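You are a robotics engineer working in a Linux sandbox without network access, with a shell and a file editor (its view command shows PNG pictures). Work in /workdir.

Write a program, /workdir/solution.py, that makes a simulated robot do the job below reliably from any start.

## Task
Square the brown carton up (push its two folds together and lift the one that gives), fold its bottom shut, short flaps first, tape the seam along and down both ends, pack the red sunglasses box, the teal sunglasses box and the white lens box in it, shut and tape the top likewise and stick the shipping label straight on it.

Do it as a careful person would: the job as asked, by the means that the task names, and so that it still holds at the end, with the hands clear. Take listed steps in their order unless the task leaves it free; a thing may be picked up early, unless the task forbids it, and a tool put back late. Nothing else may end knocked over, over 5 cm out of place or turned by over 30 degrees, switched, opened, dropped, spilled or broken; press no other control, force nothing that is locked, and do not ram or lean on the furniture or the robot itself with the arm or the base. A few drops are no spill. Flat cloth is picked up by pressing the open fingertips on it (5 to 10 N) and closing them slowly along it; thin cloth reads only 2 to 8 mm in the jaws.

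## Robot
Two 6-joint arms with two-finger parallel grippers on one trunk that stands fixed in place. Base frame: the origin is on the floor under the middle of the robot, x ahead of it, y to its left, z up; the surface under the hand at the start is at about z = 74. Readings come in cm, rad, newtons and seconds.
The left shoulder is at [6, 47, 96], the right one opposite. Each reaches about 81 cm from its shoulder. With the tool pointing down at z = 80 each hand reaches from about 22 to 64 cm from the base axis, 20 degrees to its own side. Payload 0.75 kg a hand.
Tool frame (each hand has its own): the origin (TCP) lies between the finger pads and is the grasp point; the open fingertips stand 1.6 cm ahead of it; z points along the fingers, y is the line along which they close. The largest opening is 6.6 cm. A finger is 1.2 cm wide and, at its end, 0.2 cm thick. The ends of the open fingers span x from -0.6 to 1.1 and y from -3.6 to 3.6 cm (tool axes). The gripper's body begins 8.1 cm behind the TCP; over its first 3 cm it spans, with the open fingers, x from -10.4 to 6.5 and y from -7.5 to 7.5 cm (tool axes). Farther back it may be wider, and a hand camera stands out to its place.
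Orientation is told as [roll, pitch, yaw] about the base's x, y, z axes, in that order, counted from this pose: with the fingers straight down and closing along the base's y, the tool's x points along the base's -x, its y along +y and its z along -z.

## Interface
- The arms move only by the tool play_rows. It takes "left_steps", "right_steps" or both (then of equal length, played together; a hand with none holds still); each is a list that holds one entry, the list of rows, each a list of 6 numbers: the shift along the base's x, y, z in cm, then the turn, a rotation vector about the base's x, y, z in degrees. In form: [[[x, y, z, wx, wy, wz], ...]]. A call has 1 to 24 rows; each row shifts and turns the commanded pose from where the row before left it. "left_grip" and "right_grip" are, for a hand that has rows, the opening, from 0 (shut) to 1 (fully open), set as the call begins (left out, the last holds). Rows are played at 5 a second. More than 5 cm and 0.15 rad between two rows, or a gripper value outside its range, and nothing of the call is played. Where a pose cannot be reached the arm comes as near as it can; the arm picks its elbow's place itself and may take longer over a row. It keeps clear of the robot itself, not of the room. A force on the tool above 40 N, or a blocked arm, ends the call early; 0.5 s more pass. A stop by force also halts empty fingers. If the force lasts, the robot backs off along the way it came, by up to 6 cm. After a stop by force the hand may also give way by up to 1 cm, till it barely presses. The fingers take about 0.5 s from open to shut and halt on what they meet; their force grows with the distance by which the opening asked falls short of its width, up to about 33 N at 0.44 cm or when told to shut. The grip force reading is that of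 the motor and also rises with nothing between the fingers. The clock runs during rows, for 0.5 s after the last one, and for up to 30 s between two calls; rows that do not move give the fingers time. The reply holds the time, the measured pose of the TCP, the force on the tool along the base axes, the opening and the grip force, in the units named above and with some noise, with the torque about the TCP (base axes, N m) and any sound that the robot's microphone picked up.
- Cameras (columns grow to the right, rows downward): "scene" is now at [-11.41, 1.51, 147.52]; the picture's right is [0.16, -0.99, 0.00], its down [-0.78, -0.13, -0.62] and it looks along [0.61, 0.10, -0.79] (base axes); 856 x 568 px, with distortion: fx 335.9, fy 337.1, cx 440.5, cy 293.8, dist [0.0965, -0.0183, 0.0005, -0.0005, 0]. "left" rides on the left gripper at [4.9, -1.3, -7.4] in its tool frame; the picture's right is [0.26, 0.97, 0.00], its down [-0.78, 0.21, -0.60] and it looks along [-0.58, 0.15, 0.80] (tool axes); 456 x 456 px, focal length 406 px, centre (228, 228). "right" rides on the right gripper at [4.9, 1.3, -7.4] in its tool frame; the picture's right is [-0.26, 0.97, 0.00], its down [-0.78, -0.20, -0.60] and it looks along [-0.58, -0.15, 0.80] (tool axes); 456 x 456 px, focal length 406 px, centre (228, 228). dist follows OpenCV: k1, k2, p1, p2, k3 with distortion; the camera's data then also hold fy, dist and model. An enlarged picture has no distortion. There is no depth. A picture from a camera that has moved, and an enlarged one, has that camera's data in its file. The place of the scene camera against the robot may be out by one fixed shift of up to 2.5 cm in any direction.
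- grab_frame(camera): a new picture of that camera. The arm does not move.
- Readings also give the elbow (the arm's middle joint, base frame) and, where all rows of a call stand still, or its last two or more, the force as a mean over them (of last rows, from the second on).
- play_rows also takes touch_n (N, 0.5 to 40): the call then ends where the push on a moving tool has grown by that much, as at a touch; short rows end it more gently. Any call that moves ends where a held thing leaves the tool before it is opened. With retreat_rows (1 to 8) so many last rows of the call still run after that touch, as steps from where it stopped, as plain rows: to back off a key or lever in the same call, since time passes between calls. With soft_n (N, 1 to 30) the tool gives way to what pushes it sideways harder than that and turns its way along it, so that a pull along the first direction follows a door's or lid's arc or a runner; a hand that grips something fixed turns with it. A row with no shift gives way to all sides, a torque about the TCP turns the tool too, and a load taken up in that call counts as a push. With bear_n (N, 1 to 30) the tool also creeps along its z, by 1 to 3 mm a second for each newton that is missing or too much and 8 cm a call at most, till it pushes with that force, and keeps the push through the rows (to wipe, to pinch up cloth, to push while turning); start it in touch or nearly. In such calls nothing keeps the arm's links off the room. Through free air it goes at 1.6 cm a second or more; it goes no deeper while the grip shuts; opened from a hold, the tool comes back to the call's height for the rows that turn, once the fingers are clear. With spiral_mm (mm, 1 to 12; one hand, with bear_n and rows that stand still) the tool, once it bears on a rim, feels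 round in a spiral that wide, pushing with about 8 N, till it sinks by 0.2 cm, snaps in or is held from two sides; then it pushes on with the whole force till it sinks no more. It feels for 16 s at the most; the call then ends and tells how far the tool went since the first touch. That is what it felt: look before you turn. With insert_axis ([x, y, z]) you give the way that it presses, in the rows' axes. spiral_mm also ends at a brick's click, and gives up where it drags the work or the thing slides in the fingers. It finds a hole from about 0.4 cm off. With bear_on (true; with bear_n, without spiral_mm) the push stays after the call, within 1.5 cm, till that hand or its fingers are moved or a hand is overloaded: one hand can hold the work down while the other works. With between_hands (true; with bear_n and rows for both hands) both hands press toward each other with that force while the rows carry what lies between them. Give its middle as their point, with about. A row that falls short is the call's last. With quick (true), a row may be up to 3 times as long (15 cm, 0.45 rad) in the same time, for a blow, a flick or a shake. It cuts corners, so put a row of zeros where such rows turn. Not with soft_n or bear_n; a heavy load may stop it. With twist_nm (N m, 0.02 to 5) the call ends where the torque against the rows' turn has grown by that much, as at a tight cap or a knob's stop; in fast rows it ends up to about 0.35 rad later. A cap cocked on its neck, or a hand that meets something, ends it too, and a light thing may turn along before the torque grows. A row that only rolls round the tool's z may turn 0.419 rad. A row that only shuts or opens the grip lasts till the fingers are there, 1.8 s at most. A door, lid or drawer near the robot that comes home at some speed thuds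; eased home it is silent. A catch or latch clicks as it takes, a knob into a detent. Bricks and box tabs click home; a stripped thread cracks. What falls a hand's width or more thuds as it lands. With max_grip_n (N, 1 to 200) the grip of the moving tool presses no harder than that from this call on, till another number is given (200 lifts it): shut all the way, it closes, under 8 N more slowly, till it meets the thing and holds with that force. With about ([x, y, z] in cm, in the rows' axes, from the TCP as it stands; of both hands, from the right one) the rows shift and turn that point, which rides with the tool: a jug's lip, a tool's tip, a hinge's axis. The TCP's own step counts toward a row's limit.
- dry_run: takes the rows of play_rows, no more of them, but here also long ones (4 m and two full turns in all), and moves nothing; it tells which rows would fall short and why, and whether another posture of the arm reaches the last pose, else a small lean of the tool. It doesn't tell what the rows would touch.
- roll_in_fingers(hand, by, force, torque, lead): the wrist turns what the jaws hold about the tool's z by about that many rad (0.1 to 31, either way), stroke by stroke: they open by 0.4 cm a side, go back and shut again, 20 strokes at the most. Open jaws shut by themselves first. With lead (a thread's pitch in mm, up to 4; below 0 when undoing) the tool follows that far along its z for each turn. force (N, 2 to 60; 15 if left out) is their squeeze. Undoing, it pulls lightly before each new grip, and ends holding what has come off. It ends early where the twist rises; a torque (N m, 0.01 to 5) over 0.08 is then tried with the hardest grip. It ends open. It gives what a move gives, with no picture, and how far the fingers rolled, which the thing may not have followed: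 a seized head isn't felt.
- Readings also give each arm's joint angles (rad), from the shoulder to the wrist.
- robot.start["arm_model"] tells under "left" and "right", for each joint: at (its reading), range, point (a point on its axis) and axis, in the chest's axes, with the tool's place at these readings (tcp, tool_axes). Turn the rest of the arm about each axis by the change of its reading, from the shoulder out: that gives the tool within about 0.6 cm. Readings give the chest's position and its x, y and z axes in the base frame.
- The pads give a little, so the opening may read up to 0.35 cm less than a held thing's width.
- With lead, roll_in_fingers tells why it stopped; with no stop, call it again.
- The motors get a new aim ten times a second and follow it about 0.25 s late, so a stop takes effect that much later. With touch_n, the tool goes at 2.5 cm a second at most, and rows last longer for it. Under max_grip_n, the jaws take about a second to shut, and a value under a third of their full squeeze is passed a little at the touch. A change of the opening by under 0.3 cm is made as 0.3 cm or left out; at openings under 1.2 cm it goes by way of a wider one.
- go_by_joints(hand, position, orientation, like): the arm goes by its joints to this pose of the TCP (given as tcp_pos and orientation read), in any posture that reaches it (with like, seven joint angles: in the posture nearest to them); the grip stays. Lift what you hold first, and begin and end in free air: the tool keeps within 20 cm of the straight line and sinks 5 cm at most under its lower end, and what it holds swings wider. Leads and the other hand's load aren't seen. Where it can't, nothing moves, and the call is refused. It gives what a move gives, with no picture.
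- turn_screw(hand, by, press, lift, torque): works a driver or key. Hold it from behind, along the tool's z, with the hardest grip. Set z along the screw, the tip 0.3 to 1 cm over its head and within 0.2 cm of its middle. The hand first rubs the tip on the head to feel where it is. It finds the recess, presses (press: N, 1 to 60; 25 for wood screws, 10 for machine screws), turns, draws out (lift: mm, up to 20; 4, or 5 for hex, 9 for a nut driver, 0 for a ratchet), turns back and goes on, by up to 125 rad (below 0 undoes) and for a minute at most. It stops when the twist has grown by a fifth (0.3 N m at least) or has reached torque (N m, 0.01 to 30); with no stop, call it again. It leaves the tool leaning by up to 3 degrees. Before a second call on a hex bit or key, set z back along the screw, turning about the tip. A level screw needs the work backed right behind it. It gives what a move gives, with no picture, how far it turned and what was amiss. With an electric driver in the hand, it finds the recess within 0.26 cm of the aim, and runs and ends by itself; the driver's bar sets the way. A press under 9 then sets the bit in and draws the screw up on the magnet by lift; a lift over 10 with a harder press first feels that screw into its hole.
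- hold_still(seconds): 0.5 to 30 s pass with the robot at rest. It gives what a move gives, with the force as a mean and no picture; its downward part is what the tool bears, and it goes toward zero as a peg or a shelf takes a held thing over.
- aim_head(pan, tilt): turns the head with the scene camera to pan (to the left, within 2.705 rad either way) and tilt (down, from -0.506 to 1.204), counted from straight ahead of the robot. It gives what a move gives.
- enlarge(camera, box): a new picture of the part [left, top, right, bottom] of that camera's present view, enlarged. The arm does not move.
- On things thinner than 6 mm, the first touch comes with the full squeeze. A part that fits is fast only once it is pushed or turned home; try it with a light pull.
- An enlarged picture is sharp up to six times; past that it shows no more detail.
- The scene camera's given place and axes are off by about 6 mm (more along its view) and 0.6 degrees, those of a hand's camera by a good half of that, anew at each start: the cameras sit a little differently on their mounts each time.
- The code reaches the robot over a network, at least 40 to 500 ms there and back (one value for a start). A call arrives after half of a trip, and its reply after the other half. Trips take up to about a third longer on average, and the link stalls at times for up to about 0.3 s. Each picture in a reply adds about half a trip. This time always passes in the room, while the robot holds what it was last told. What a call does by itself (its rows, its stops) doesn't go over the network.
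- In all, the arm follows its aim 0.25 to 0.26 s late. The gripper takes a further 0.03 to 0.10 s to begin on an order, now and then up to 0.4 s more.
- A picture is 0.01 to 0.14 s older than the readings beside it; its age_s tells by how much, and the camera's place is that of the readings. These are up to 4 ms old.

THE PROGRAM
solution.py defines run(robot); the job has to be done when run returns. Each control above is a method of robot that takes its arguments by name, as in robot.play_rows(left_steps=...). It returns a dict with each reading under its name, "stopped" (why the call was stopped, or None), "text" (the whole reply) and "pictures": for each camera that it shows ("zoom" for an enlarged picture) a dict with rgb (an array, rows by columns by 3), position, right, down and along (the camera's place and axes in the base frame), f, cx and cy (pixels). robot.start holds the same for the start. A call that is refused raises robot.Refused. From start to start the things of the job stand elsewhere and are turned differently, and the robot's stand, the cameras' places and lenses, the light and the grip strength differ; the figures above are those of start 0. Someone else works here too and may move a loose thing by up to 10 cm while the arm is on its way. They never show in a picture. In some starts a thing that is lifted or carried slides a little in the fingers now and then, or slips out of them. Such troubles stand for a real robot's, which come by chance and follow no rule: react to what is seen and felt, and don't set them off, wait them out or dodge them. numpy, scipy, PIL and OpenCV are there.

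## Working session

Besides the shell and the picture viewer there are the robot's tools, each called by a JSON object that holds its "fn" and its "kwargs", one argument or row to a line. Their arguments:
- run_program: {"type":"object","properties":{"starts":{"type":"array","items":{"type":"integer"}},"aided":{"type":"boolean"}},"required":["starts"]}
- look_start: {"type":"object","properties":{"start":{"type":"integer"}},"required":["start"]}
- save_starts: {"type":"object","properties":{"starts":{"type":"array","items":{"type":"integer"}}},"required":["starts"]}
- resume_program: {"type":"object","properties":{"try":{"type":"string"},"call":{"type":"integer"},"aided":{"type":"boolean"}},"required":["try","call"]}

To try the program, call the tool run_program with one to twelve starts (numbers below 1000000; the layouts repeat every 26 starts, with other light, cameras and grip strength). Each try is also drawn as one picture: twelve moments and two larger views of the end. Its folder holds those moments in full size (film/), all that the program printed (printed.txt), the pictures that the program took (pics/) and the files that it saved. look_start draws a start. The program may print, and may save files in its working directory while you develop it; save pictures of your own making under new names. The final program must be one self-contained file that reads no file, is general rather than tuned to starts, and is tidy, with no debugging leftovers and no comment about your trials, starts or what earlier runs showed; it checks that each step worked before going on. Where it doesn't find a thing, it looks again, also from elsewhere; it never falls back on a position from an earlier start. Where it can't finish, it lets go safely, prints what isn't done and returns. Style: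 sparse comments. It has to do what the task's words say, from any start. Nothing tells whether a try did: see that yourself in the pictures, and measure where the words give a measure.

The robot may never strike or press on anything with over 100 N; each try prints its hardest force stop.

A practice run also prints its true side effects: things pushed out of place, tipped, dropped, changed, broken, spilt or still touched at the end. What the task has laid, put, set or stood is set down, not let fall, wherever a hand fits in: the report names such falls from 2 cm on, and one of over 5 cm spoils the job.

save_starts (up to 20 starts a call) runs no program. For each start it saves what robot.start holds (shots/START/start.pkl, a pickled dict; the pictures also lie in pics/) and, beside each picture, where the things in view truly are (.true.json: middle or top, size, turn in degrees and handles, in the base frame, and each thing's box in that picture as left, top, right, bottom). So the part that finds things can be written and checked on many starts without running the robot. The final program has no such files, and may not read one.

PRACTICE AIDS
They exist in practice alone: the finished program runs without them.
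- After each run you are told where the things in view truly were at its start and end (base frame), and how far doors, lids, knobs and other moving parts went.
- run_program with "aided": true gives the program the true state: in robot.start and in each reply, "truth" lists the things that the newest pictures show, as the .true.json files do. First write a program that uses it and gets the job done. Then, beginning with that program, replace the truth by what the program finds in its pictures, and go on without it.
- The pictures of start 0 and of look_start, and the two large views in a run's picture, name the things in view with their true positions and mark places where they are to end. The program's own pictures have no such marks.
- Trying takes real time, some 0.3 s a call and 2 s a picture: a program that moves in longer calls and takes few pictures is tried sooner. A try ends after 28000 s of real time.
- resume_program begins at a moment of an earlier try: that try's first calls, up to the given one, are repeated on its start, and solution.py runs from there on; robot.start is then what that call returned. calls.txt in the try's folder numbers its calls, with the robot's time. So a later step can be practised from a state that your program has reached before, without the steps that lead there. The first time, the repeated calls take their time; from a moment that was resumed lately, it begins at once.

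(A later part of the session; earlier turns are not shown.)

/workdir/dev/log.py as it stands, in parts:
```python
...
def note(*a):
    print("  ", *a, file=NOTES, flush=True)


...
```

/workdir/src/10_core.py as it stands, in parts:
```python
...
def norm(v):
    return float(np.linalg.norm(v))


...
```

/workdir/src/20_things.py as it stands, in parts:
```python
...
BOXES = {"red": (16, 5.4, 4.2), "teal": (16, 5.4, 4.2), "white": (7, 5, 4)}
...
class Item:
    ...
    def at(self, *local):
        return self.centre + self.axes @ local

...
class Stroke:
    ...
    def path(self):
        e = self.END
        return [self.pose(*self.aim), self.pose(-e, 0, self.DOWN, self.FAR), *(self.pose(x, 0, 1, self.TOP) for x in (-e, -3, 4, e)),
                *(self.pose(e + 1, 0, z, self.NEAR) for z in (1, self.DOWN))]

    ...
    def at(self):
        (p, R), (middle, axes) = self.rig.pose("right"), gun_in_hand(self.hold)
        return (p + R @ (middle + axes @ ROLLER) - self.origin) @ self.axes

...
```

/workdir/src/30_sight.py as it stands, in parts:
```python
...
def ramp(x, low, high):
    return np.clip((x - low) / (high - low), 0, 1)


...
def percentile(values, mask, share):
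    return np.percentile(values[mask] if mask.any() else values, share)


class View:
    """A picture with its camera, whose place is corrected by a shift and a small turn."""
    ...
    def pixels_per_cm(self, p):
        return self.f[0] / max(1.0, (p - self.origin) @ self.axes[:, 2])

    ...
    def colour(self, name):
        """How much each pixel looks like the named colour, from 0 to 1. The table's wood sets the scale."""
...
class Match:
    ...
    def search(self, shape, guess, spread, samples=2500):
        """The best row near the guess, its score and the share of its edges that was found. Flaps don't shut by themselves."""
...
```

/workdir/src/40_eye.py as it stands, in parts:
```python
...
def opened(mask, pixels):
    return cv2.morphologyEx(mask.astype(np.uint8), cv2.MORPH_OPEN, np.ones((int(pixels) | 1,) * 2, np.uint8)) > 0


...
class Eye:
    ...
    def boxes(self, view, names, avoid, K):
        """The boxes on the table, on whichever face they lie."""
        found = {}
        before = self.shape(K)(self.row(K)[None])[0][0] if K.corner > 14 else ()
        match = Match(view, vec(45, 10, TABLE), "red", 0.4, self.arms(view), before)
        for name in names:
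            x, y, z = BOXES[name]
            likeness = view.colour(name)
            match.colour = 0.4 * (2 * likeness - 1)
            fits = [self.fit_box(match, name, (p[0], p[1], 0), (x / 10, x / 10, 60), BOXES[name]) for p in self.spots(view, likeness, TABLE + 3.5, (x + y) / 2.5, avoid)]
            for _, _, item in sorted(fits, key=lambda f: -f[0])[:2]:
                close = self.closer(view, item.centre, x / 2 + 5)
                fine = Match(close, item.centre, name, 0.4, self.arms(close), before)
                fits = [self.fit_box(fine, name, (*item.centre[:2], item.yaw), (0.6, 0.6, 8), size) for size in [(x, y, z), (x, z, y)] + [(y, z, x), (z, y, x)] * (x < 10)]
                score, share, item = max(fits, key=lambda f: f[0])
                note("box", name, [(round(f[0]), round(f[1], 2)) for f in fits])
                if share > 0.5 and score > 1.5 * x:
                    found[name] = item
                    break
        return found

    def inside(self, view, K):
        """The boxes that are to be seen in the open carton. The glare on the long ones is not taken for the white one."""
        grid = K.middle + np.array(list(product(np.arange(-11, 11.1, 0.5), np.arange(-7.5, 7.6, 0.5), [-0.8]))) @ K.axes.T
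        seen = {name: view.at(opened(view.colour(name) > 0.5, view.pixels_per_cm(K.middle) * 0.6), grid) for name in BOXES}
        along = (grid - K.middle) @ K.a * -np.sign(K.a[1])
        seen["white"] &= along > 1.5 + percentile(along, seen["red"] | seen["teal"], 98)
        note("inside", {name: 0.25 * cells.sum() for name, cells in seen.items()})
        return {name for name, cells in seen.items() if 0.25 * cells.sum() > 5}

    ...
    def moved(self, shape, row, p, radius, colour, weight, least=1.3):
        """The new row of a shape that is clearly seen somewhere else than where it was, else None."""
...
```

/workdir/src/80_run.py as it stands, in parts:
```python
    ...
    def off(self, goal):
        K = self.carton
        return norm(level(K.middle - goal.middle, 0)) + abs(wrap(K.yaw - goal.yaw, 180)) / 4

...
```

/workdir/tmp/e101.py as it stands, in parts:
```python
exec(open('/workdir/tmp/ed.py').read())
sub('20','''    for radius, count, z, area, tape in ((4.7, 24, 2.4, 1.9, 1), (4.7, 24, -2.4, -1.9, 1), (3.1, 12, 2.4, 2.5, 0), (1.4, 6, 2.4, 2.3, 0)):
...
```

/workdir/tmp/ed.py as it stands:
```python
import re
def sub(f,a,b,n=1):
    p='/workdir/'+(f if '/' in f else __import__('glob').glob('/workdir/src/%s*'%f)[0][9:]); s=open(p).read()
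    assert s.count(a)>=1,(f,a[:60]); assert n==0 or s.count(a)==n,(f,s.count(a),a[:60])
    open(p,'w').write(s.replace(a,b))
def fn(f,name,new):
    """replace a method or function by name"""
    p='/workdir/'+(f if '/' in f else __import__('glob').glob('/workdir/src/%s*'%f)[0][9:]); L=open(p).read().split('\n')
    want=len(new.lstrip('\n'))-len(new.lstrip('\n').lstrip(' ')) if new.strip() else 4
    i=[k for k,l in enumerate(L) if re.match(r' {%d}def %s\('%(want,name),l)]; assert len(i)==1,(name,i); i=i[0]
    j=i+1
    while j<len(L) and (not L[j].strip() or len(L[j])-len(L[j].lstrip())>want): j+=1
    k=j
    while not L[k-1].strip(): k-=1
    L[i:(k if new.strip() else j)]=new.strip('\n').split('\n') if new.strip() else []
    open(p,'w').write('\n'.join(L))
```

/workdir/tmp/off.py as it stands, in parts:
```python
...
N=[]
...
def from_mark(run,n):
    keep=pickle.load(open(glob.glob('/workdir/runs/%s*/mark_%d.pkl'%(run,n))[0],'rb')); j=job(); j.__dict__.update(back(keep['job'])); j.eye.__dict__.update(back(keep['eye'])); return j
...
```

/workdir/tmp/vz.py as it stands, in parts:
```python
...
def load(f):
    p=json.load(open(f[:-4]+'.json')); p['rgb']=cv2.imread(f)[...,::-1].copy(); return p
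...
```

```bash
cd /workdir && for s in 9 12 7; do echo == $s; awk '/MARK fill/{f=1} f' runs/101_start$s/notes.txt | grep -vE "LOOK|plan left 2.0|carton " | cut -c1-130 | head -32; done
```

```text
== 9
   MARK fill 709 t=1501
   pair 2.0 [(0, 0, 1), (0, 0, 1)]
   moved? brown [ 0.12 -0.12  0.07] 152 150
   pinch [0.26, 0.26]
   MARK fill 727 t=1534
   box red [(66, 0.91), (40, 0.42)]
   box teal [(74, 0.85), (42, 0.48)]
   box white [(30, 0.84), (20, 0.59), (9, 0.41), (4, 0.33)]
   reach [-0.01 -0.02  0.39]
   moved? red [-0.21  1.17  8.65] 32 36
   gap red 5.29
   show inside 750
   set down [ 0.75  0.24 -0.14]
   MARK fill 755 t=1590
   inside {'red': 43.5, 'teal': 0.0, 'white': 0.0}
   box teal [(74, 0.86), (39, 0.37)]
   box white [(27, 0.84), (18, 0.58), (9, 0.4), (3, 0.33)]
   reach [ 0.07  0.04 -0.15]
   moved? teal [-0.12  0.26  2.  ] 30 33
   gap teal 5.29
   show inside 780
   set down [ 1.18  0.04 -0.4 ]
   MARK fill 784 t=1654
   pair 2.0 [(0, 0, 1), (0, 0, 1)]
   moved? brown [ 0.03 -0.09  0.06] 109 108
   pinch [0.26, 0.26]
   MARK fill 802 t=1691
   inside {'red': 39.5, 'teal': 30.5, 'white': 0.0}
   box white [(33, 0.83), (19, 0.51), (11, 0.38), (7, 0.32)]
   plan left 1.95 (0.3, array([-0.5 ,  0.  , -0.87]), 180)
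   reach [-0.16 -0.02 -0.18]
   moved? white [-0.2   0.13  2.22] 6 9
== 12
   MARK fill 581 t=1319
   pair 2.0 [(0, -40, 1), (0, 0, 1)]
   moved? brown [-0.18  0.05 -0.18] 119 117
   pinch [0.25, 0.29]
   MARK fill 598 t=1352
   box red [(68, 0.93), (38, 0.37)]
   box teal [(69, 0.83), (45, 0.35)]
   box white [(6, 0.34), (1, 0.21), (6, 0.34), (4, 0.28)]
   box white [(2, 0.37), (-6, 0.12), (-5, 0.12), (2, 0.3)]
   box white [(28, 0.57), (23, 0.55), (15, 0.38), (21, 0.61)]
   reach [-0.08  0.12  0.36]
   moved? red [0.1  0.59 4.01] 34 37
   gap red 5.31
   show inside 624
   set down [ 0.81  0.37 -0.52]
   MARK fill 629 t=1417
   inside {'red': 46.75, 'teal': 0.0, 'white': 0.0}
   box teal [(70, 0.81), (43, 0.3)]
   box white [(6, 0.33), (2, 0.22), (7, 0.34), (5, 0.31)]
   box white [(6, 0.45), (0, 0.29), (6, 0.42), (11, 0.54)]
   reach [-0.01  0.02 -0.16]
   moved? teal [ 0.1  -0.61 -5.18] 30 35
   gap teal 5.31
   show inside 654
   set down [ 1.63  0.13 -0.91]
   MARK fill 661 t=1486
   pair 2.0 [(0, 0, 1), (0, 0, 1)]
   moved? brown [ 0.06 -0.1   0.45] 100 100
   pinch [0.25, 0.27]
   MARK fill 679 t=1524
   inside {'red': 50.25, 'teal': 38.25, 'white': 0.0}
   box white [(11, 0.42), (5, 0.27), (8, 0.35), (6, 0.3)]
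== 7
   MARK fill 540 t=1162
   pair 2.0 [(0, -40, 1), (0, 0, 1)]
   moved? brown [0.06 0.11 0.01] 119 115
   pinch [0.23, 0.27]
   TROUBLE 556 a pose is out of reach
   MARK fill 566 t=1210
   wide [(191, 0.81), (188, 0.79), (135, 0.62), (191, 0.8)]
   pair 2.0 [(0, 0, 1), (0, 10, 1)]
   moved? brown [ 0.   -0.17 -0.62] 138 138
   pinch [0.23, 0.25]
   MARK fill 585 t=1244
   box red [(76, 0.89), (37, 0.32)]
   box teal [(77, 0.93), (48, 0.51)]
   box white [(34, 0.79), (14, 0.37), (12, 0.38), (11, 0.37)]
   plan left 0.84 (0.5, array([ 0.,  0., -1.]), 180)
   reach [ 0.13  0.07 -0.06]
   moved? red [-0.04  0.17  2.03] 39 42
   gap red 5.35
   show inside 610
   set down [ 1.2  -0.06 -0.31]
   MARK fill 614 t=1314
   inside {'red': 43.0, 'teal': 0.0, 'white': 0.0}
   box teal [(78, 0.93), (48, 0.52)]
   box white [(34, 0.79), (13, 0.37), (12, 0.38), (12, 0.38)]
   reach [-0.02  0.12 -0.22]
   moved? teal [-0.06 -0.35 -3.06] 32 32
   gap teal 5.33
   show inside 639
   set down [ 2.12  0.43 -1.02]
   MARK fill 646 t=1377
   pair 2.0 [(0, 0, 1), (0, 0, 1)]
   moved? brown [ 0.18  0.09 -0.84] 101 98
```

```bash
cd /workdir && for a in "9 802 875" "12 679 760" "7 660 760"; do set -- $a; echo == $1; awk -v a=$2 '/MARK fill/{if($3>=a)f=1} /MARK shut/{f=0} f' runs/101_start$1/notes.txt | grep -vE "LOOK|plan left 2.0|carton " | cut -c1-130 | head -26; done; for s in 0 2 4; do grep -E "inside \{" runs/101_start$s/notes.txt | tail -1; done; grep "grab_ {'camera': 'left" runs/101_start9/log.txt | cut -d' ' -f1 | tr '\n' ' '; echo; grep "grab_ {'camera': 'left" runs/101_start12/log.txt | cut -d' ' -f1 | tr '\n' ' '
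```

```text
== 9
   MARK fill 802 t=1691
   inside {'red': 39.5, 'teal': 30.5, 'white': 0.0}
   box white [(33, 0.83), (19, 0.51), (11, 0.38), (7, 0.32)]
   plan left 1.95 (0.3, array([-0.5 ,  0.  , -0.87]), 180)
   reach [-0.16 -0.02 -0.18]
   moved? white [-0.2   0.13  2.22] 6 9
   gap white 4.88
   show inside 828
   set down [ 1.58 -0.03  1.38]
   set down [ 6.33  1.21 -0.22]
   MARK fill 839 t=1782
   pair 2.0 [(0, 0, 1), (0, 0, 1)]
   moved? brown [ 0.12 -0.    0.09] 117 117
   pinch [0.26, 0.26]
   MARK fill 858 t=1821
   inside {'red': 44.5, 'teal': 27.0, 'white': 1.5}
   box white [(18, 0.51), (11, 0.36), (14, 0.49), (18, 0.6)]
   TROUBLE 868 no room for the white box
   MARK fill 872 t=1849
   inside {'red': 41.75, 'teal': 21.0, 'white': 0.0}
   box white [(18, 0.51), (11, 0.38), (14, 0.5), (18, 0.61)]
   TROUBLE 881 no room for the white box
   MARK fill 885 t=1869
   inside {'red': 44.25, 'teal': 29.5, 'white': 0.0}
   box white [(17, 0.42), (9, 0.26), (10, 0.35), (7, 0.29)]
   box white [(18, 0.51), (12, 0.39), (13, 0.49), (19, 0.62)]
== 12
   MARK fill 679 t=1524
   inside {'red': 50.25, 'teal': 38.25, 'white': 0.0}
   box white [(11, 0.42), (5, 0.27), (8, 0.35), (6, 0.3)]
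   box white [(6, 0.45), (7, 0.43), (7, 0.42), (11, 0.54)]
   TROUBLE 692 no room for the white box
   MARK fill 696 t=1559
   inside {'red': 48.75, 'teal': 35.5, 'white': 0.0}
   box white [(6, 0.32), (4, 0.28), (7, 0.34), (4, 0.27)]
   box white [(6, 0.45), (-1, 0.23), (8, 0.44), (11, 0.54)]
   TROUBLE 706 no room for the white box
   MARK fill 710 t=1581
   inside {'red': 49.25, 'teal': 36.75, 'white': 0.0}
   box white [(5, 0.32), (3, 0.26), (7, 0.35), (5, 0.31)]
   box white [(6, 0.44), (7, 0.45), (6, 0.41), (11, 0.54)]
   TROUBLE 720 no room for the white box
   MARK fill 724 t=1603
   inside {'red': 48.25, 'teal': 34.75, 'white': 0.0}
   box white [(9, 0.41), (3, 0.25), (6, 0.33), (5, 0.31)]
   box white [(2, 0.37), (-3, 0.18), (-3, 0.17), (1, 0.29)]
   box white [(15, 0.89), (9, 0.57), (11, 0.49), (7, 0.39)]
   plan left 1.57 (0.2, array([-0.5 ,  0.  , -0.87]), 180)
   reach [-0.13  0.09  0.13]
   moved? white [-6.87 -4.02  9.01] -4 -16
   TROUBLE 744 the white box isn't where it was
   MARK fill 748 t=1656
   inside {'red': 49.0, 'teal': 38.25, 'white': 0.0}
== 7
   MARK fill 664 t=1412
   inside {'red': 32.0, 'teal': 14.25, 'white': 0.0}
   box white [(33, 0.77), (13, 0.37), (11, 0.36), (12, 0.39)]
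   plan left 1.71 (0.2, array([ 0.5 ,  0.  , -0.87]), 0)
   reach [0.09 0.06 0.4 ]
   moved? white [ 11.94 -13.06   3.56] 13 4
   TROUBLE 682 the white box isn't where it was
   MARK fill 686 t=1457
   inside {'red': 34.0, 'teal': 18.0, 'white': 0.0}
   box white [(33, 0.77), (15, 0.4), (11, 0.36), (11, 0.37)]
   plan left 1.69 (0.0, array([ 0.5 ,  0.  , -0.87]), 0)
   reach [-0.14  0.    0.11]
   moved? white [ 11.83 -13.03   2.21] 13 3
   TROUBLE 701 the white box isn't where it was
   MARK fill 705 t=1489
   inside {'red': 33.0, 'teal': 16.75, 'white': 0.0}
   box white [(33, 0.77), (14, 0.38), (11, 0.36), (12, 0.39)]
   plan left 1.75 (0.3, array([ 0.5 ,  0.  , -0.87]), 0)
   reach [ 0.01 -0.1   0.03]
   moved? white [ 11.91 -13.02   2.94] 13 3
   TROUBLE 720 the white box isn't where it was
   MARK fill 724 t=1521
   inside {'red': 33.75, 'teal': 20.25, 'white': 0.0}
   box white [(32, 0.76), (14, 0.38), (12, 0.37), (12, 0.38)]
   plan left 1.69 (0.3, array([ 0.5 ,  0.  , -0.87]), 0)
   reach [ 0.15 -0.08  0.46]
   inside {'red': 45.75, 'teal': 30.75, 'white': 27.5}
   inside {'red': 46.25, 'teal': 31.25, 'white': 19.0}
   inside {'red': 41.5, 'teal': 36.5, 'white': 22.75}
761 808 864 877 890 904 917 
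610 635 687 701 715 729 736 753 
```

```bash
cd /workdir && python3 tmp/pp.py 4 450 101.9:828 101.9:l864 101.9:l877 101.9:866 101.12:681 101.12:l687 101.12:742 101.7:680
```

```text
(no output)
```

View /workdir/tmp/m.png

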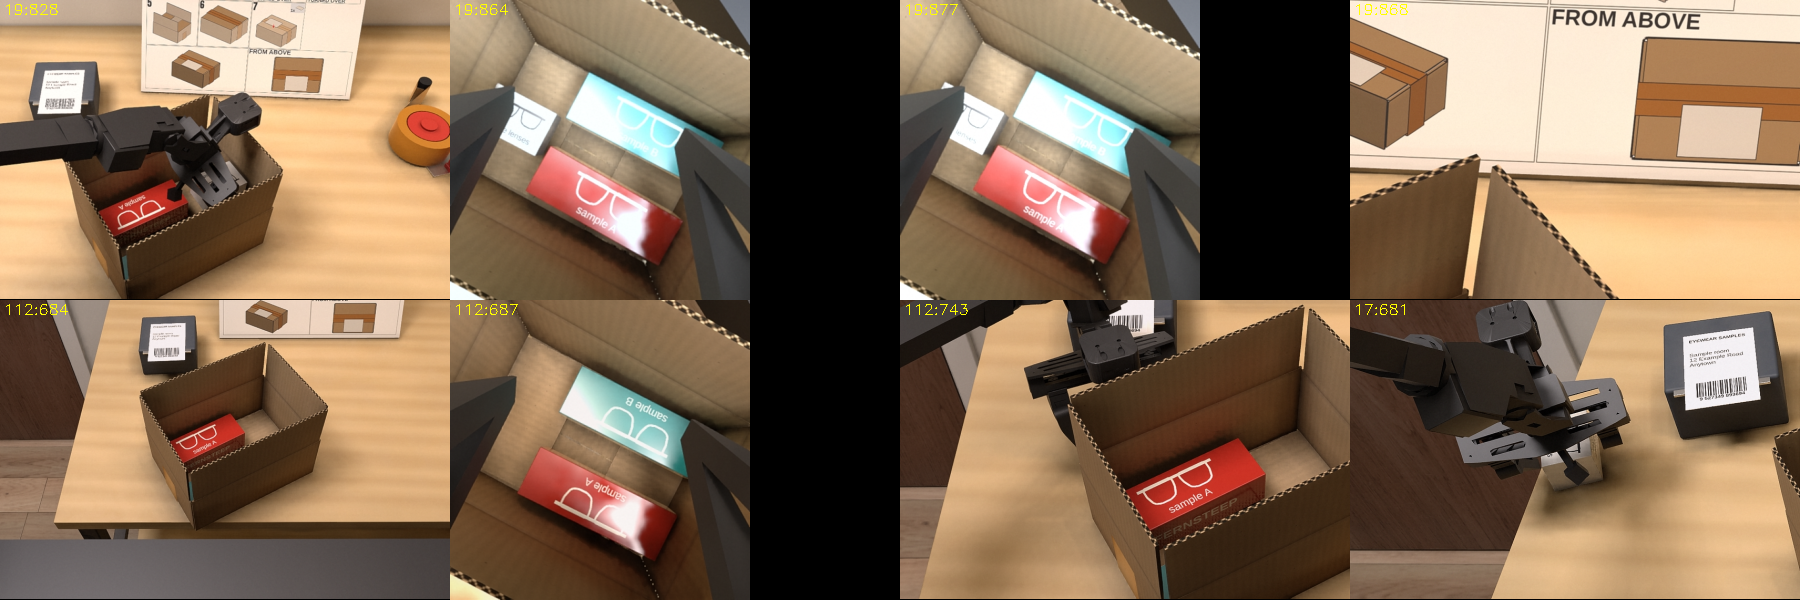

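```bash
cd /workdir && sed -n 262,330p src/50_job.py; grep -n "def colour" -A24 src/30_sight.py; grep -n "def spots" -A22 src/40_eye.py; grep -n "def box_moved" -B14 -A12 src/40_eye.py; grep -n "def moved" -A16 src/40_eye.py;  grep -E "park|TROUBLE" runs/101_start12/notes.txt | head -8
```

```text
        rig.load["left"] = np.zeros((0, 4))
        rig.move({"left": [shifted(rig.aim["left"], 6 * EZ), shifted(path[0], 1 * EZ)]}, speed=8)

    # ------------------------------------------------------------ the flat carton

    def flat_spot(self):
        """The nearest place for the flat carton from which it can be opened and taken up."""
        K, fixed, spots = self.carton, self.around("carton", *BOXES), []
        hands = np.array([(x, y, 1) for x in (-31, -27, -23, 23, 26, 28) for y in (-5.5, -2.5, 0.5)])
        for dx, dy, twist in product(range(-8, 17, 2), range(-4, 17, 2), range(-10, 36, 5)):
            way = [Item(K.middle + t * vec(dx, dy, 0), K.yaw + t * twist, FLAT) for t in (0.5, 1)]
            goal, moved = way[1], np.hypot(dx, dy) + abs(twist) / 4
            room, elbowroom = (min(distance(points, b).min() for b in fixed) for points in (np.vstack([w.outline() for w in way]), goal.centre + hands @ goal.axes.T))
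            lacks = vec(np.interp(goal.yaw, [-105, -65], [49.5, 40]) - goal.centre[0], norm(level(goal.at(-20.5, -2.5, 0) - SHOULDER["left"], 0)) - 69,
                        1 - elbowroom, (abs(goal.yaw + 82) - 25) / 4)
            cost = np.maximum(lacks, 0).sum() * 3
            if moved:
                cost += 1.5 + moved / 8 + np.clip(lacks + 2, 0, 2).sum() / 2 + 3 * max(0, 2 - room) + 6 * (room < 0.5)
            spots.append((cost, moved > 0, goal))
        return min(spots, key=lambda s: s[0])[1:]

    def work_zones(self):
        W, P = self.station(TABLE), self.packing_place
        return [block(W.middle + EY, W.axes, (31, 27, 20)), block(level(P.middle, TABLE), P.axes, (28.5, 21.5, 20))]

    def make_room(self, goal):
        K = self.carton
        zones = [goal.block(2), block(goal.at(-27, -2.5, 0), goal.axes, (14, 15, 20)), *self.work_zones()]
        if norm(level(goal.centre - K.middle, 0)) > 1:
            zones.append(Item((K.middle + goal.centre) / 2, (K.yaw + goal.yaw) / 2, FLAT).block(2))
        for name in sorted(BOXES, key=lambda n: -self.items[n].centre[1]):
            item = self.items[name]
            hinders = min(distance(item.outline(), b).min() for b in zones) < -0.7
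            if hinders or name not in self.parked and not self.handy(name, item, 0.6):
                try:
                    self.park(name, zones)
                    return True
                except NoWay:
                    if hinders:
                        raise

    def shift_flat(self, goal):
        """Drags the flat carton along the table under the open fingertips of both hands."""
        K, rig = self.carton, self.rig
        flat, Q = Item(K.middle, K.yaw, FLAT), turn(EZ, goal.yaw - K.yaw)

        def options(side):
            for y, yaw, lean, roll in product((0, -8), range(-60, 61, 30), (0, 15, 30, 45), (0, 180)):
                R = leaning(azimuth(K.middle - SHOULDER[side]) + yaw, lean, roll)
                start, end = (place.at(-16.5 if side == "left" else 10, y, 0.4) for place in (flat, goal))
                yield lean / 50 + abs(yaw) / 300 - y / 16, [tip(start + 7 * EZ, R), tip(start, R), tip(end, Q @ R), tip(end + 7 * EZ, Q @ R)], (y, yaw, lean, roll)

        plan = self.pair(options, self.around("carton"), 6.0)
        paths = {s: plan[s][0] for s in SIDES}
        self.approach(paths, 6.0)
        rig.move({s: shifted(paths[s][1], 1.5 * EZ) for s in SIDES}, speed=8)
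        for s in SIDES:
            rig.touch(s, -4 * EZ)
        lag = {s: rig.pose(s)[0] - paths[s][1][0] - 1.4 * EZ for s in SIDES}
        rig.move({s: shifted(paths[s][2], lag[s]) for s in SIDES}, speed=5, turning=12)
        rig.move({s: shifted(rig.aim[s], level(paths[s][2][0] + lag[s] - rig.pose(s)[0], 0)) for s in SIDES}, speed=3)
        rig.move({s: shifted(rig.aim[s], 7 * EZ) for s in SIDES})

    def open_up(self):
        """Pushes the folds together and lifts the right one. The height of that push has to be right within millimetres."""
        K, rig = self.carton, self.rig
        a, foot = K.a, K.foot + 2.5 * K.up
        stop, start, crease = foot - 13.2 * a, foot + 31.4 * a, foot + 12 * a + 0.4 * EZ
        upright = Carton.lying(K.foot - a, K.yaw, 84).blocks()
65:    def colour(self, name):
66-        """How much each pixel looks like the named colour, from 0 to 1. The table's wood sets the scale."""
67-        r, g, b = np.log(blur(self.rgb, 0.7) + 4).transpose(2, 0, 1)
68-        x, y = r - g, g - b
69-        wooden = ramp(x, -0.05, 0.03) * ramp(x, 0.55, 0.45) * ramp(y, 0.12, 0.2) * ramp(y, 0.75, 0.6)
70-        light = g - percentile(g, wooden > 0.9, 80)
71-        table = (wooden > 0.9) & (r < np.log(252)) & (light > -0.4)
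72-        if name == "brown":
73-            hue = blur(x / np.maximum(x + y, 0.1), 1.5)
74-            card = wooden * np.maximum(ramp(hue - percentile(hue, table, 25), 0.005, 0.04), ramp(light, -0.3, -0.9))
75-            return np.maximum(card, 0.7 * self.colour("orange"))
76-        if name == "white":
77-            return ramp(x + y - percentile(x + y, table, 60), -0.33, -0.42) * ramp(x, -0.25, -0.12) * ramp(light, -0.3, -0.05)
78-        return {"red": ramp(x - np.maximum(y, 0), 0.25, 0.45), "teal": ramp(x, -0.1, -0.3) * ramp(y, -0.3, -0.2),
79-                "orange": ramp(y, 0.62, 0.85) * ramp(x - y, 0.1, -0.1),
80-                "black": ramp(light, -0.5, -0.9) * ramp(np.abs(x) + np.abs(y), 0.75, 0.55)}[name]
81-
82-    def edges(self, length):
83-        """For twelve directions, how sharp an edge of this length runs through each pixel."""
84-        log = np.log(self.rgb + 12)
85-        layers = blur(np.dstack([log.mean(2), 0.7 * (log[..., 0] - log[..., 2])]), 0.9)
86-        gx, gy = (cv2.Sobel(layers, cv2.CV_32F, k, 1 - k, scale=1 / 8) for k in (1, 0))
87-        n = int(length / 2) + 1
88-        v, u = np.mgrid[-n:n + 1, -n:n + 1]
89-        steep = []
111:    def spots(self, view, likeness, z, size, avoid=(), within=None):
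112-        """The places over the table, at this height, where a patch of about this size stands out most."""
113-        xs, ys = np.arange(self.near - 8, self.near + 48, 0.5), np.arange(self.edge - 124, self.edge + 4, 0.5)
114-        places = np.stack(np.meshgrid(xs, ys, [z], indexing="ij"), -1)[:, :, 0]
115-        seen = view.at(likeness, places).astype(np.float32)
116-        for box in avoid:
117-            seen *= distance(places, box) > 0
118-        if within:
119-            seen *= distance(places, within) < 0
120-        peaks = blur(seen, 0.7 * size) - 0.7 * blur(seen, 2.2 * size)
121-        tops = np.argwhere((peaks == ndimage.maximum_filter(peaks, int(2 * size))) & (peaks > max(0.08, 0.4 * peaks.max())))
122-        return [places[i, j] for i, j in sorted(tops, key=lambda t: -peaks[tuple(t)])[:8]]
123-
124-    def sheet(self, view, p, yaw):
125-        view = self.closer(view, p, 11)
126-        match = Match(view, p, "white", 0.25, self.arms(view) & (view.origin[0] < 0))
127-        q, score, share = match.search(lambda q: box_panels(q, LABEL, p[2]), (p[0], p[1], yaw), (1.5, 1.5, 25), 1200)
128-        label = Item(q, q[2], LABEL)
129-        label.centre[2] = p[2]
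130-        note("sheet", q, score, share)
131-        return label if share > 0.55 and score > 20 else None
132-
133-    def label_on_feeder(self, view):
269-        return seen
270-
271-    def moved(self, shape, row, p, radius, colour, weight, least=1.3):
272-        """The new row of a shape that is clearly seen somewhere else than where it was, else None."""
273-        view, fixed = self.zoom(p, radius), [0] * (len(row) - 3)
274-        match = Match(view, p, colour, weight, self.arms(view))
275-        q, score, _ = match.search(shape, row, [4, 4, 10] + fixed, 1500)
276-        here = match.search(shape, row, [0.2, 0.2, 0.5] + fixed, 30)[1]
277-        note("moved?", colour, (q - row)[:3], round(score), round(here))
278-        return tuple(q) if norm((q - row)[:3] / (1, 1, 4)) > least and score > here + 0.3 * least * radius else None
279-
280-    def carton_moved(self, K, least=1.3):
281-        return self.moved(self.shape(K), self.row(K), K.middle, 27, "brown", 0.08, least)
282-
283:    def box_moved(self, name, item):
284-        return self.moved(lambda q: box_panels(q, item.size, TABLE, name != "white"), vec(*item.centre[:2], item.yaw), item.centre, 16, name, 0.4)
285-
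286-    def tape_on(self, view, points, across):
287-        """Whether each of the points has tape on it."""
288-        orange = view.colour("orange")
289-        return np.mean([view.at(orange, np.array(points) + d * across) for d in np.linspace(-1.2, 1.2, 5)], axis=0) > 0.4
271:    def moved(self, shape, row, p, radius, colour, weight, least=1.3):
272-        """The new row of a shape that is clearly seen somewhere else than where it was, else None."""
273-        view, fixed = self.zoom(p, radius), [0] * (len(row) - 3)
274-        match = Match(view, p, colour, weight, self.arms(view))
275-        q, score, _ = match.search(shape, row, [4, 4, 10] + fixed, 1500)
276-        here = match.search(shape, row, [0.2, 0.2, 0.5] + fixed, 30)[1]
277-        note("moved?", colour, (q - row)[:3], round(score), round(here))
278-        return tuple(q) if norm((q - row)[:3] / (1, 1, 4)) > least and score > here + 0.3 * least * radius else None
279-
280-    def carton_moved(self, K, least=1.3):
281-        return self.moved(self.shape(K), self.row(K), K.middle, 27, "brown", 0.08, least)
282-
283-    def box_moved(self, name, item):
284-        return self.moved(lambda q: box_panels(q, item.size, TABLE, name != "white"), vec(*item.centre[:2], item.yaw), item.centre, 16, name, 0.4)
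285-
286-    def tape_on(self, view, points, across):
287-        """Whether each of the points has tape on it."""
   park teal left [ 0.  0. -1.] [34.25 26.5  76.1 ] 0
   park red left [ 0.43 -0.39 -0.81] [53.75 26.5  76.1 ] 0
   TROUBLE 167 a pose is out of reach
   TROUBLE 692 no room for the white box
   TROUBLE 706 no room for the white box
   TROUBLE 720 no room for the white box
   TROUBLE 744 the white box isn't where it was
   TROUBLE 758 no room for the white box
```

```bash
cd /workdir && cat >> tmp/off.py <<'E'
def handshot(run,call,j,hand='left'):
    import os,re
    d=sorted(glob.glob('/workdir/runs/%s*'%run))[-1]
    z=sorted(glob.glob(d+'/pics/*%s.png'%hand),key=lambda f:int(os.path.basename(f).split('_')[0]))
    calls=[int(l.split()[0]) for l in open(d+'/log.txt') if re.match(r"\d+ grab_ \{'camera': '%s"%hand,l)]
    m=dict(zip(calls[::-1],z[::-1])); f=m[min(c for c in m if c>=call)]
    p=json.load(open(f[:-4]+'.json')); p['rgb']=cv2.imread(f)[:,:,::-1].copy(); return p
def marks(run,tag):
    return [int(l.split()[2]) for l in open(glob.glob('/workdir/runs/%s'%run)[0]+'/notes.txt') if l.split()[:2]==['MARK',tag]]
E
grep -n "def hand" -A14 src/40_eye.py; grep -n "def opened\|def percentile\|def ramp" -A4 src/30_sight.py; sed -n 26,64p src/30_sight.py
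```

```text
41:    def hand(self, side, scale=0.7):
42-        picture = self.rig.robot.grab_frame(camera=side)["pictures"][side]
43-        (p, R), (q, S) = self.rig.reading(side), self.rig.pose(side)
44-        at = vec(*picture["position"])
45-        return View(picture, np.r_[q + S @ R.T @ (at - p) - at, rotvec(S @ R.T)], scale)
46-
47-    def arms(self, view):
48-        balls = np.vstack([self.rig.balls(side, tips=True) for side in SIDES])
49-        if view.origin[0] > 0:
50-            return ndimage.binary_dilation(view.colour("black") > 0.7, iterations=3)
51-        near = ndimage.binary_dilation(view.cover(balls + [0, 0, 0, 1.5]) & (view.colour("black") > 0.5), iterations=3)
52-        return view.cover(balls - [0, 0, 0, 1]) | near
53-
54-    # ------------------------------------------------------------ the scene camera's place
55-
5:def ramp(x, low, high):
6-    return np.clip((x - low) / (high - low), 0, 1)
7-
8-
9-def blur(image, pixels):
--
13:def percentile(values, mask, share):
14-    return np.percentile(values[mask] if mask.any() else values, share)
15-
16-
17-class View:
        self.bulge = picture.get("dist", (0, 0))[:2]
        self.size, self.whole = vec(*self.rgb.shape[1::-1]), "dist" in picture

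    def stretch(self, xy):
        q = np.minimum((xy ** 2).sum(-1, keepdims=True), 3)
        return 1 + q * (self.bulge[0] + q * self.bulge[1])

    def project(self, points):
        d = (points - self.origin) @ self.axes
        xy = d[..., :2] / np.maximum(d[..., 2:], 1)
        return (xy * self.stretch(xy) if self.bulge[0] else xy) * self.f + self.centre

    def on_plane(self, pixels, z):
        xy = bent = (np.asarray(pixels, float) - self.centre) / self.f
        for _ in range(6):
            xy = bent / self.stretch(xy)
        way = np.concatenate([xy, np.ones_like(xy[..., :1])], -1) @ self.axes.T
        return self.origin + way * (z - self.origin[2]) / np.minimum(way[..., 2:], -1e-3)

    def pixels_per_cm(self, p):
        return self.f[0] / max(1.0, (p - self.origin) @ self.axes[:, 2])

    def index(self, points):
        """Rows and columns of points, and whether they are in the picture."""
        uv = np.rint(self.project(points))
        near = np.clip(uv, 0, self.size - 1).astype(np.int32)
        return near[..., 1], near[..., 0], (near == uv).all(-1)

    def at(self, image, points):
        rows, columns, inside = self.index(points)
        return image[rows, columns] * inside

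    def cover(self, balls):
        mask = np.zeros(self.rgb.shape[:2], np.uint8)
        for *p, r in balls:
            if (p - self.origin) @ self.axes[:, 2] > 8:
                cv2.circle(mask, tuple(int(c) for c in self.project(vec(*p))), int((r + 0.7) * self.pixels_per_cm(vec(*p))), 1, -1)
        return mask > 0
```

```bash
cd /workdir && cat > tmp/v5.py <<'E'
exec(open('/workdir/tmp/off.py').read())
ims=[]
for s in (9,0,2,4,7,12):
    run='101_start%d'%s; ms=marks(run,'fill')
    for m in ms[-1:] if s!=9 else ms[-3:]:
        j=from_mark(run,m); K=j.carton
        v=View(handshot(run,m,j),np.zeros(6),0.7); N.clear(); r=j.eye.inside(v,K)
        im=v.rgb.astype(np.uint8).copy(); mk=np.dstack([v.colour(n) for n in ('red','white','teal')])
        draw_=np.hstack([im,(255*mk).astype(np.uint8)]); ims.append(draw_); print(s,m,N)
ims+= [0*ims[0]]*(-len(ims)%3)
cv2.imwrite('/workdir/tmp/m.png',np.vstack([np.hstack(ims[i:i+3]) for i in range(0,len(ims),3)])[:,:,::-1])
E
python3 tmp/v5.py
```

```text
9 885 [('inside', {'red': 48.25, 'teal': 27.0, 'white': 0.0})]
9 899 [('inside', {'red': 45.75, 'teal': 25.25, 'white': 0.0})]
9 912 [('inside', {'red': 46.25, 'teal': 23.5, 'white': 0.0})]
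0 676 [('inside', {'red': 43.25, 'teal': 29.75, 'white': 16.5})]
2 729 [('inside', {'red': 49.0, 'teal': 26.75, 'white': 3.0})]
4 755 [('inside', {'red': 49.25, 'teal': 25.75, 'white': 11.5})]
7 751 [('inside', {'red': 36.5, 'teal': 20.75, 'white': 16.25})]
12 748 [('inside', {'red': 46.75, 'teal': 37.25, 'white': 0.0})]
```

View /workdir/tmp/m.png

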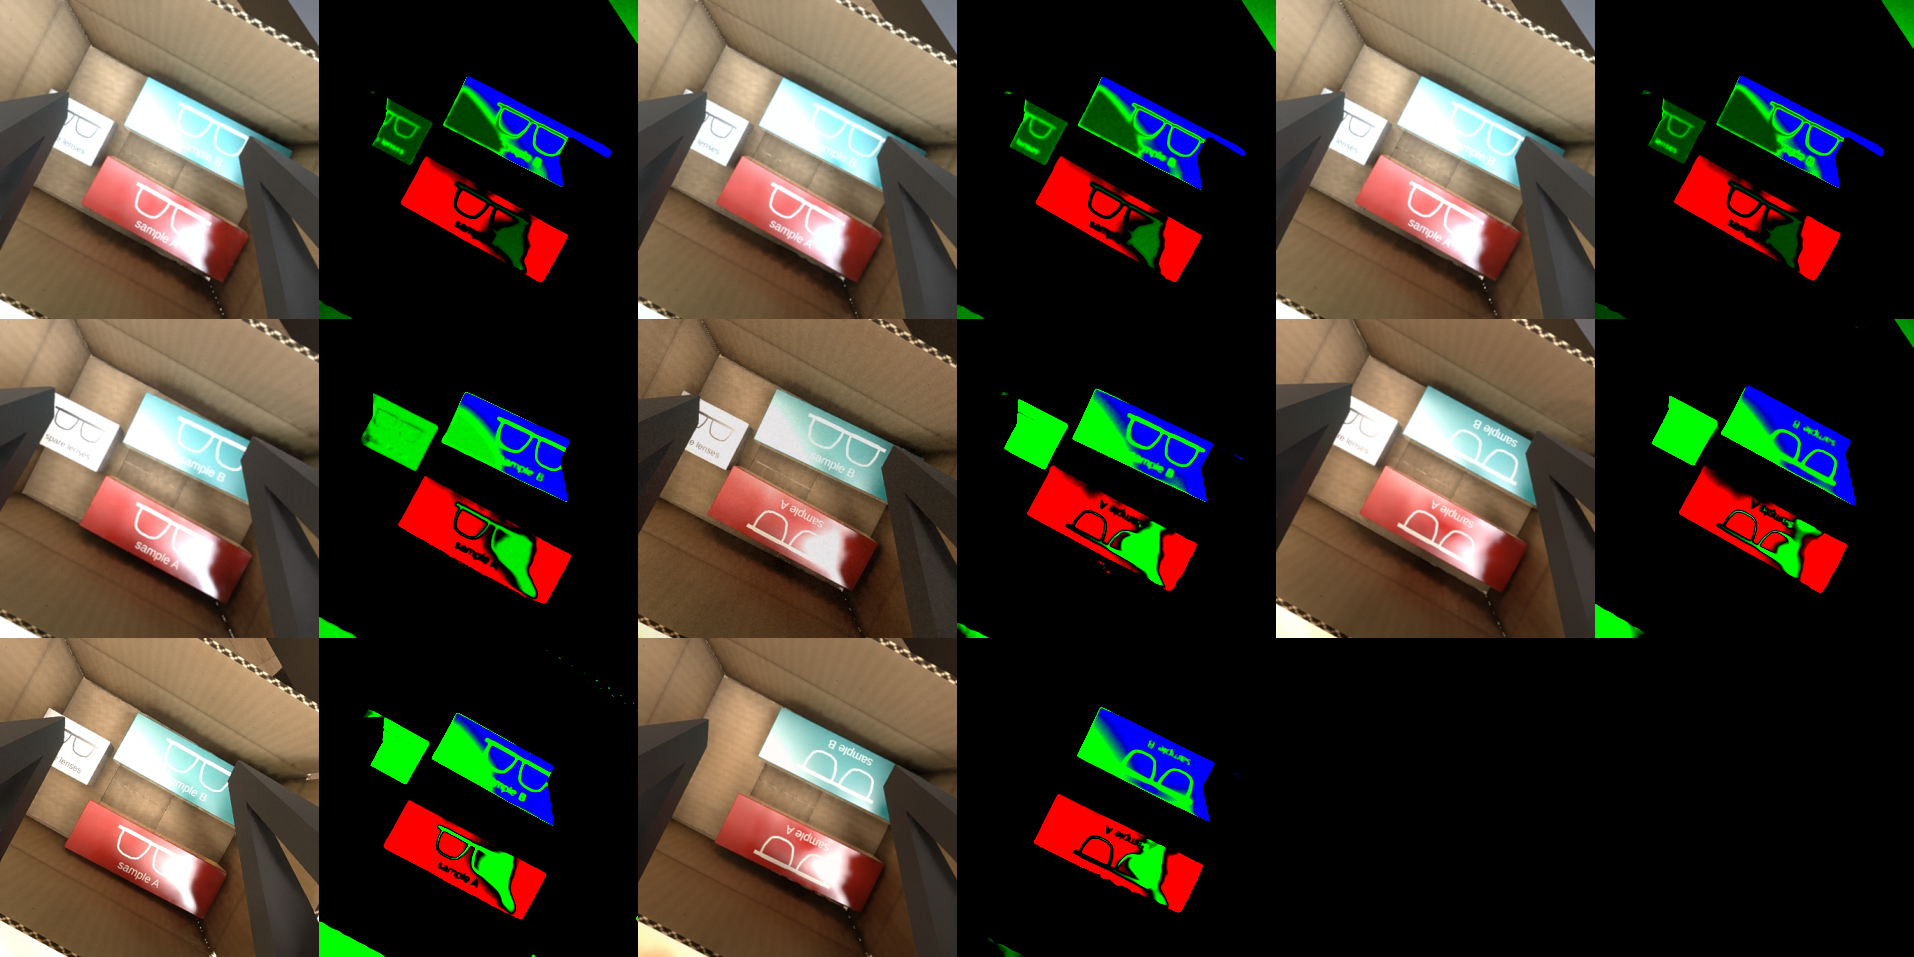

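```bash
cd /workdir && cat > tmp/e102.py <<'E'
exec(open('/workdir/tmp/ed.py').read())
sub('30','''        if name == "white":
            return ramp(x + y - percentile(x + y, table, 60), -0.33, -0.42) * ramp(x, -0.25, -0.12) * ramp(light, -0.3, -0.05)
''','''        if name == "white":
            return ramp(x + y - percentile(x + y, table, 60), -0.33, -0.42) * ramp(x, -0.25, -0.12) * ramp(light, -0.3, -0.05)
        if name == "pale":
            return ramp((x + y) / max(0.2, percentile(x + y, table, 60)), 0.55, 0.35) * ramp(light, -0.1, 0.1)
''')
sub('40','''        seen = {name: view.at(opened(view.colour(name) > 0.5, view.pixels_per_cm(K.middle) * 0.6), grid) for name in BOXES}
''','''        seen = {name: view.at(opened(view.colour(colour) > 0.5, view.pixels_per_cm(K.middle) * 0.6), grid) for name, colour in zip(BOXES, ("red", "teal", "pale"))}
''')
sub('40','''                note("box", name, [(round(f[0]), round(f[1], 2)) for f in fits])
                if share > 0.5 and score > 1.5 * x:
''','''                note("box", name, item.centre, [(round(f[0]), round(f[1], 2)) for f in fits])
                if share > (0.5 if item.size[2] < 6 else 0.68) and score > 1.5 * x and item.centre[0] < self.near + 43:
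''')
sub('40','''    def moved(self, shape, row, p, radius, colour, weight, least=1.3):''','''    def moved(self, shape, row, p, radius, colour, weight, least=1.3, farthest=99):''')
sub('40','''        q, score, _ = match.search(shape, row, [4, 4, 10] + fixed, 1500)''','''        q, score, share = match.search(shape, row, [4, 4, 10] + fixed, 1500)''')
sub('40','''round(score), round(here))
        return tuple(q) if norm((q - row)[:3] / (1, 1, 4)) > least and score > here + 0.3 * least * radius else None''','''round(score), round(here), round(share, 2))
        clear = score > max(here, 0) + 0.3 * least * radius and norm((q - row)[:2]) < farthest
        return tuple(q) if clear and norm((q - row)[:3] / (1, 1, 4)) > least else None''')
sub('40','''item.centre, 16, name, 0.4)''','''item.centre, 16, name, 0.4, farthest=12)''')
E
python3 tmp/e102.py; sed -i "s/for n in ('red','white','teal')/for n in ('red','pale','teal')/" tmp/v5.py; python3 tmp/v5.py; grep -h "moved? \(white\|red\|teal\)" runs/101_start*/notes.txt | awk '{gsub(/[\[\]]/," "); d=sqrt($3*$3+$4*$4); if(d>1.3) print}' | head -30
```

```text
9 885 [('inside', {'red': 48.25, 'teal': 27.0, 'white': 21.75})]
9 899 [('inside', {'red': 45.75, 'teal': 25.25, 'white': 19.75})]
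9 912 [('inside', {'red': 46.25, 'teal': 23.5, 'white': 20.25})]
0 676 [('inside', {'red': 43.25, 'teal': 29.75, 'white': 16.5})]
2 729 [('inside', {'red': 49.0, 'teal': 26.75, 'white': 3.0})]
4 755 [('inside', {'red': 49.25, 'teal': 25.75, 'white': 11.5})]
7 751 [('inside', {'red': 36.5, 'teal': 20.75, 'white': 16.0})]
12 748 [('inside', {'red': 46.75, 'teal': 37.25, 'white': 0.0})]
   moved? white   1.84 -2.39 -2.62  1 0
   moved? white   7.91 14.34 -3.66  14 2
   moved? white  -1.69 -4.33 -0.76  6 0
   moved? white   0.87 -4.57 -1.08  4 0
   moved? red  -0.2  -1.33 -9.63  30 39
   moved? white  -6.87 -4.02  9.01  -4 -16
   moved? white  -0.34 -4.46 -0.13  4 4
   moved? teal   4.83 -1.12  3.39  9 -17
   moved? white  -2.06  3.57 -0.92  1 2
   moved? red  -1.09  0.76  6.64  20 20
   moved? white   11.94 -13.06   3.56  13 4
   moved? white   11.83 -13.03   2.21  13 3
   moved? white   11.91 -13.02   2.94  13 3
   moved? white  13.77 11.46 -4.75  11 0
   moved? white   1.36 -5.93  0.08  2 0
   moved? white  3.4  0.07 1.21  3 3
```

```bash
cd /workdir && grep -vE "plan left 2.0|carton |sheet|gun " runs/101_start10/notes.txt | cut -c1-120 | awk '/MARK prepare/{f=1} f' | head -60; grep -B6 -m1 "other arm" runs/101_start10/log.txt | cut -c1-200; grep -A12 -m1 "other arm" runs/101_start10/log.txt | tail -12 | cut -c1-160
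```

```text
   MARK prepare 76 t=151
   wide [(206, 0.75), (196, 0.71)]
   LOOK 80 lies [ 43.7 -16.9 -65.5   2.    0.    0.    0.    0. ] | truth [41.5, -16.8, 74.2] -64.0 {bw178, bb0}
   box red [(63, 0.84), (40, 0.38)]
   box teal [(58, 0.6), (53, 0.65)]
   box white [(34, 0.81), (15, 0.43), (12, 0.38), (14, 0.43)]
   park teal left [ 0.  0. -1.] [37.5 32.  76.1] 0
   reach [ 0.58 -0.51  3.72]
   moved? teal [ 0.69 -0.74 -2.41] 37 34
   reach [ 0.67 -0.41  3.66]
   reach [ 1.45 -1.74  3.07]
   reach [ 2.48 -1.93  3.58]
   reach [ 3.13 -2.51  4.54]
   TROUBLE 118 the teal box isn't where it was
   MARK prepare 123 t=212
   LOOK 126 lies [ 43.6 -16.9 -65.1   2.    0.    0.    0.    0. ] | truth [41.5, -16.8, 74.2] -64.0 {bw178, bb0}
   box red [(67, 0.85), (40, 0.38)]
   box teal [(72, 0.94), (55, 0.68)]
   box white [(33, 0.8), (15, 0.43), (12, 0.38), (14, 0.43)]
   park teal left [ 0.  0. -1.] [37.5 32.  76.1] 0
   reach [ 1.18 -1.61 -0.15]
   moved? teal [0.84 0.27 3.64] 31 30
   gap teal 5.33
   set down [ 0.11 -0.07 -0.6 ]
   MARK prepare 154 t=255
   LOOK 157 lies [ 43.3 -16.9 -64.5   2.    0.    0.    0.    0. ] | truth [41.5, -16.8, 74.2] -64.0 {bw178, bb0}
   box red [(68, 0.86), (44, 0.49)]
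   box teal [(76, 0.95), (58, 0.69)]
   box white [(34, 0.82), (15, 0.43), (9, 0.33), (14, 0.43)]
   park red left [ 0.  0. -1.] [45.  23.  76.1] 0
   reach [ 0.03 -0.01  0.28]
   moved? red [-0.16 -0.13  0.13] 39 38
   gap red 5.33
   set down [ 0.2  -0.18 -0.24]
   MARK prepare 181 t=291
   LOOK 184 lies [ 43.6 -17.  -65.3   2.    0.    0.    0.    0. ] | truth [41.5, -16.8, 74.2] -64.0 {bw178, bb0}
   box red [(68, 0.82), (44, 0.42)]
   box teal [(73, 0.93), (56, 0.68)]
   box white [(34, 0.82), (15, 0.43), (9, 0.33), (14, 0.43)]
   park white right [ 0.77  0.22 -0.6 ] [31.5 15.5 76. ] 90
   reach [0.02 0.18 0.93]
   moved? white [ 7.91 14.34 -3.66] 14 2
   TROUBLE 200 the white box isn't where it was
   MARK prepare 205 t=323
   LOOK 208 lies [ 43.6 -16.9 -65.3   2.    0.    0.    0.    0. ] | truth [41.5, -16.8, 74.2] -64.0 {bw178, bb0}
   box red [(68, 0.82), (44, 0.42)]
   box teal [(75, 0.95), (59, 0.69)]
   box white [(34, 0.82), (14, 0.41), (11, 0.38), (14, 0.43)]
   park white right [ 0.77  0.22 -0.6 ] [31.5 15.5 76. ] 90
   pair 1.27 [(0, 0, 30, 0), (0, 0, 0, 0)]
   TROUBLE 225 stopped (left hand): the arm was blocked (hand on the other arm); the commanded pose is now the measured 
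   MARK prepare 236 t=370
   LOOK 239 lies [ 43.7 -17.4 -64.9   2.    0.    0.    0.    0. ] | truth [41.5, -16.8, 74.2] -64.0 {bw178, bb0}
   box red [(68, 0.85), (41, 0.34)]
   box teal [(74, 0.95), (51, 0.53)]
   box white [(34, 0.82), (15, 0.43), (12, 0.38), (14, 0.44)]
   park white right [ 0.77  0.22 -0.6 ] [31.5 15.5 76. ] 75
   pair 1.15 [(0, 0, 30, 0), (0, 0, 0, 0)]
   TROUBLE 256 stopped (left hand): the arm was blocked (hand on the other arm); the commanded pose is now the measured 
   MARK prepare 267 t=417
220 play_ {'touch_n': 9} R d[ 0.  -0.1 -5.7] tip[62.6  0.9 75.2] F[2. 2. 4.] g6.5 STOP stopped in row 15 (right hand): the force on the tool changed by as much as was asked; the commanded pose now lie
221 play_ {'touch_n': 14} R d[ 0. -0. -2.] tip[62.8  1.  75.2] F[-2. -2.  4.] g6.6 
222 play_ {'touch_n': 14} R d[ 0. -0. -2.] tip[62.8  0.9 75.2] F[-1. -2.  6.] g6.6 
   TEXT right hand out of reach, approached as far as the arm can: row 1 (row 1: joint 2 at its end (1 is at the shoulder); short by 0.5 cm and 0.0 rad)[array([-13., -25.,   0., 113.,  -1.,  94., -13.
223 play_ {'left_grip': 0.91} L d[ 0.  0. -0.] tip[ 27.2  52.2 104.8] F[-1.  0. -1.] g6.0 
224 play_  L d[ 12.  -60.7 -25.8] tip[40.9 -7.  79.7] F[-1.  6.  2.] g6.0 
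   TEXT left hand out of reach, approached as far as the arm can: row 24 (row 24: the arm would meet the other arm; short by 2.1 cm and 0.035 rad)[array([57., 51.,  0., 61., -0., 42., -2.]), array([ 4
225 go_by {'hand': 'left'} L d[0 0 0] tip[40.9 -7.  79.7] F[0. 0. 1.] g6.0 STOP stopped (left hand): the arm was blocked (hand on the other arm); the commanded 
226 play_ {'left_grip': 1.0} L d[0. 0. 0.] tip[40.9 -7.  79.7] F[0. 0. 1.] g6.6 
227 play_ {'right_grip': 1.0} R d[ 0. -0.  0.] tip[62.8  1.  75.2] F[1. 1. 2.] g6.6 
228 play_  L d[-0.6  0.9  2.2] tip[40.3 -6.  80.4] F[ 3. -5. -2.] g6.6 
229 play_  L d[-0.6  0.9  2.3] tip[39.8 -5.2 82.8] F[ 3. -5. -1.] g6.6 
230 play_  L d[-12.3  56.8  21.3] tip[ 27.7  51.8 106.5] F[ 2. -0.  1.] g6.6 
231 go_by {'hand': 'left'} L d[0 0 0] tip[ 27.2  52.1 105.1] F[2. 0. 2.] g6.6 
232 play_  R d[-0.   0.1  2.5] tip[62.6  0.7 75.6] F[ 6.  5. -3.] g6.6 
233 play_  R d[-0.   0.1  2.5] tip[62.6  0.8 78. ] F[ 4.  5. -3.] g6.6 
234 play_  R d[-0.   0.1  2.5] tip[62.6  1.  80.3] F[ 4.  4. -2.] g6.6 
235 play_  R d[-35.3 -51.4  24.1] tip[ 27.3 -50.4 107.8] F[2. 0. 1.] g6.6 
236 go_by {'hand': 'right'} R d[0 0 0] tip[ 26.6 -50.8 105.9] F[3. 1. 1.] g6.6 
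```

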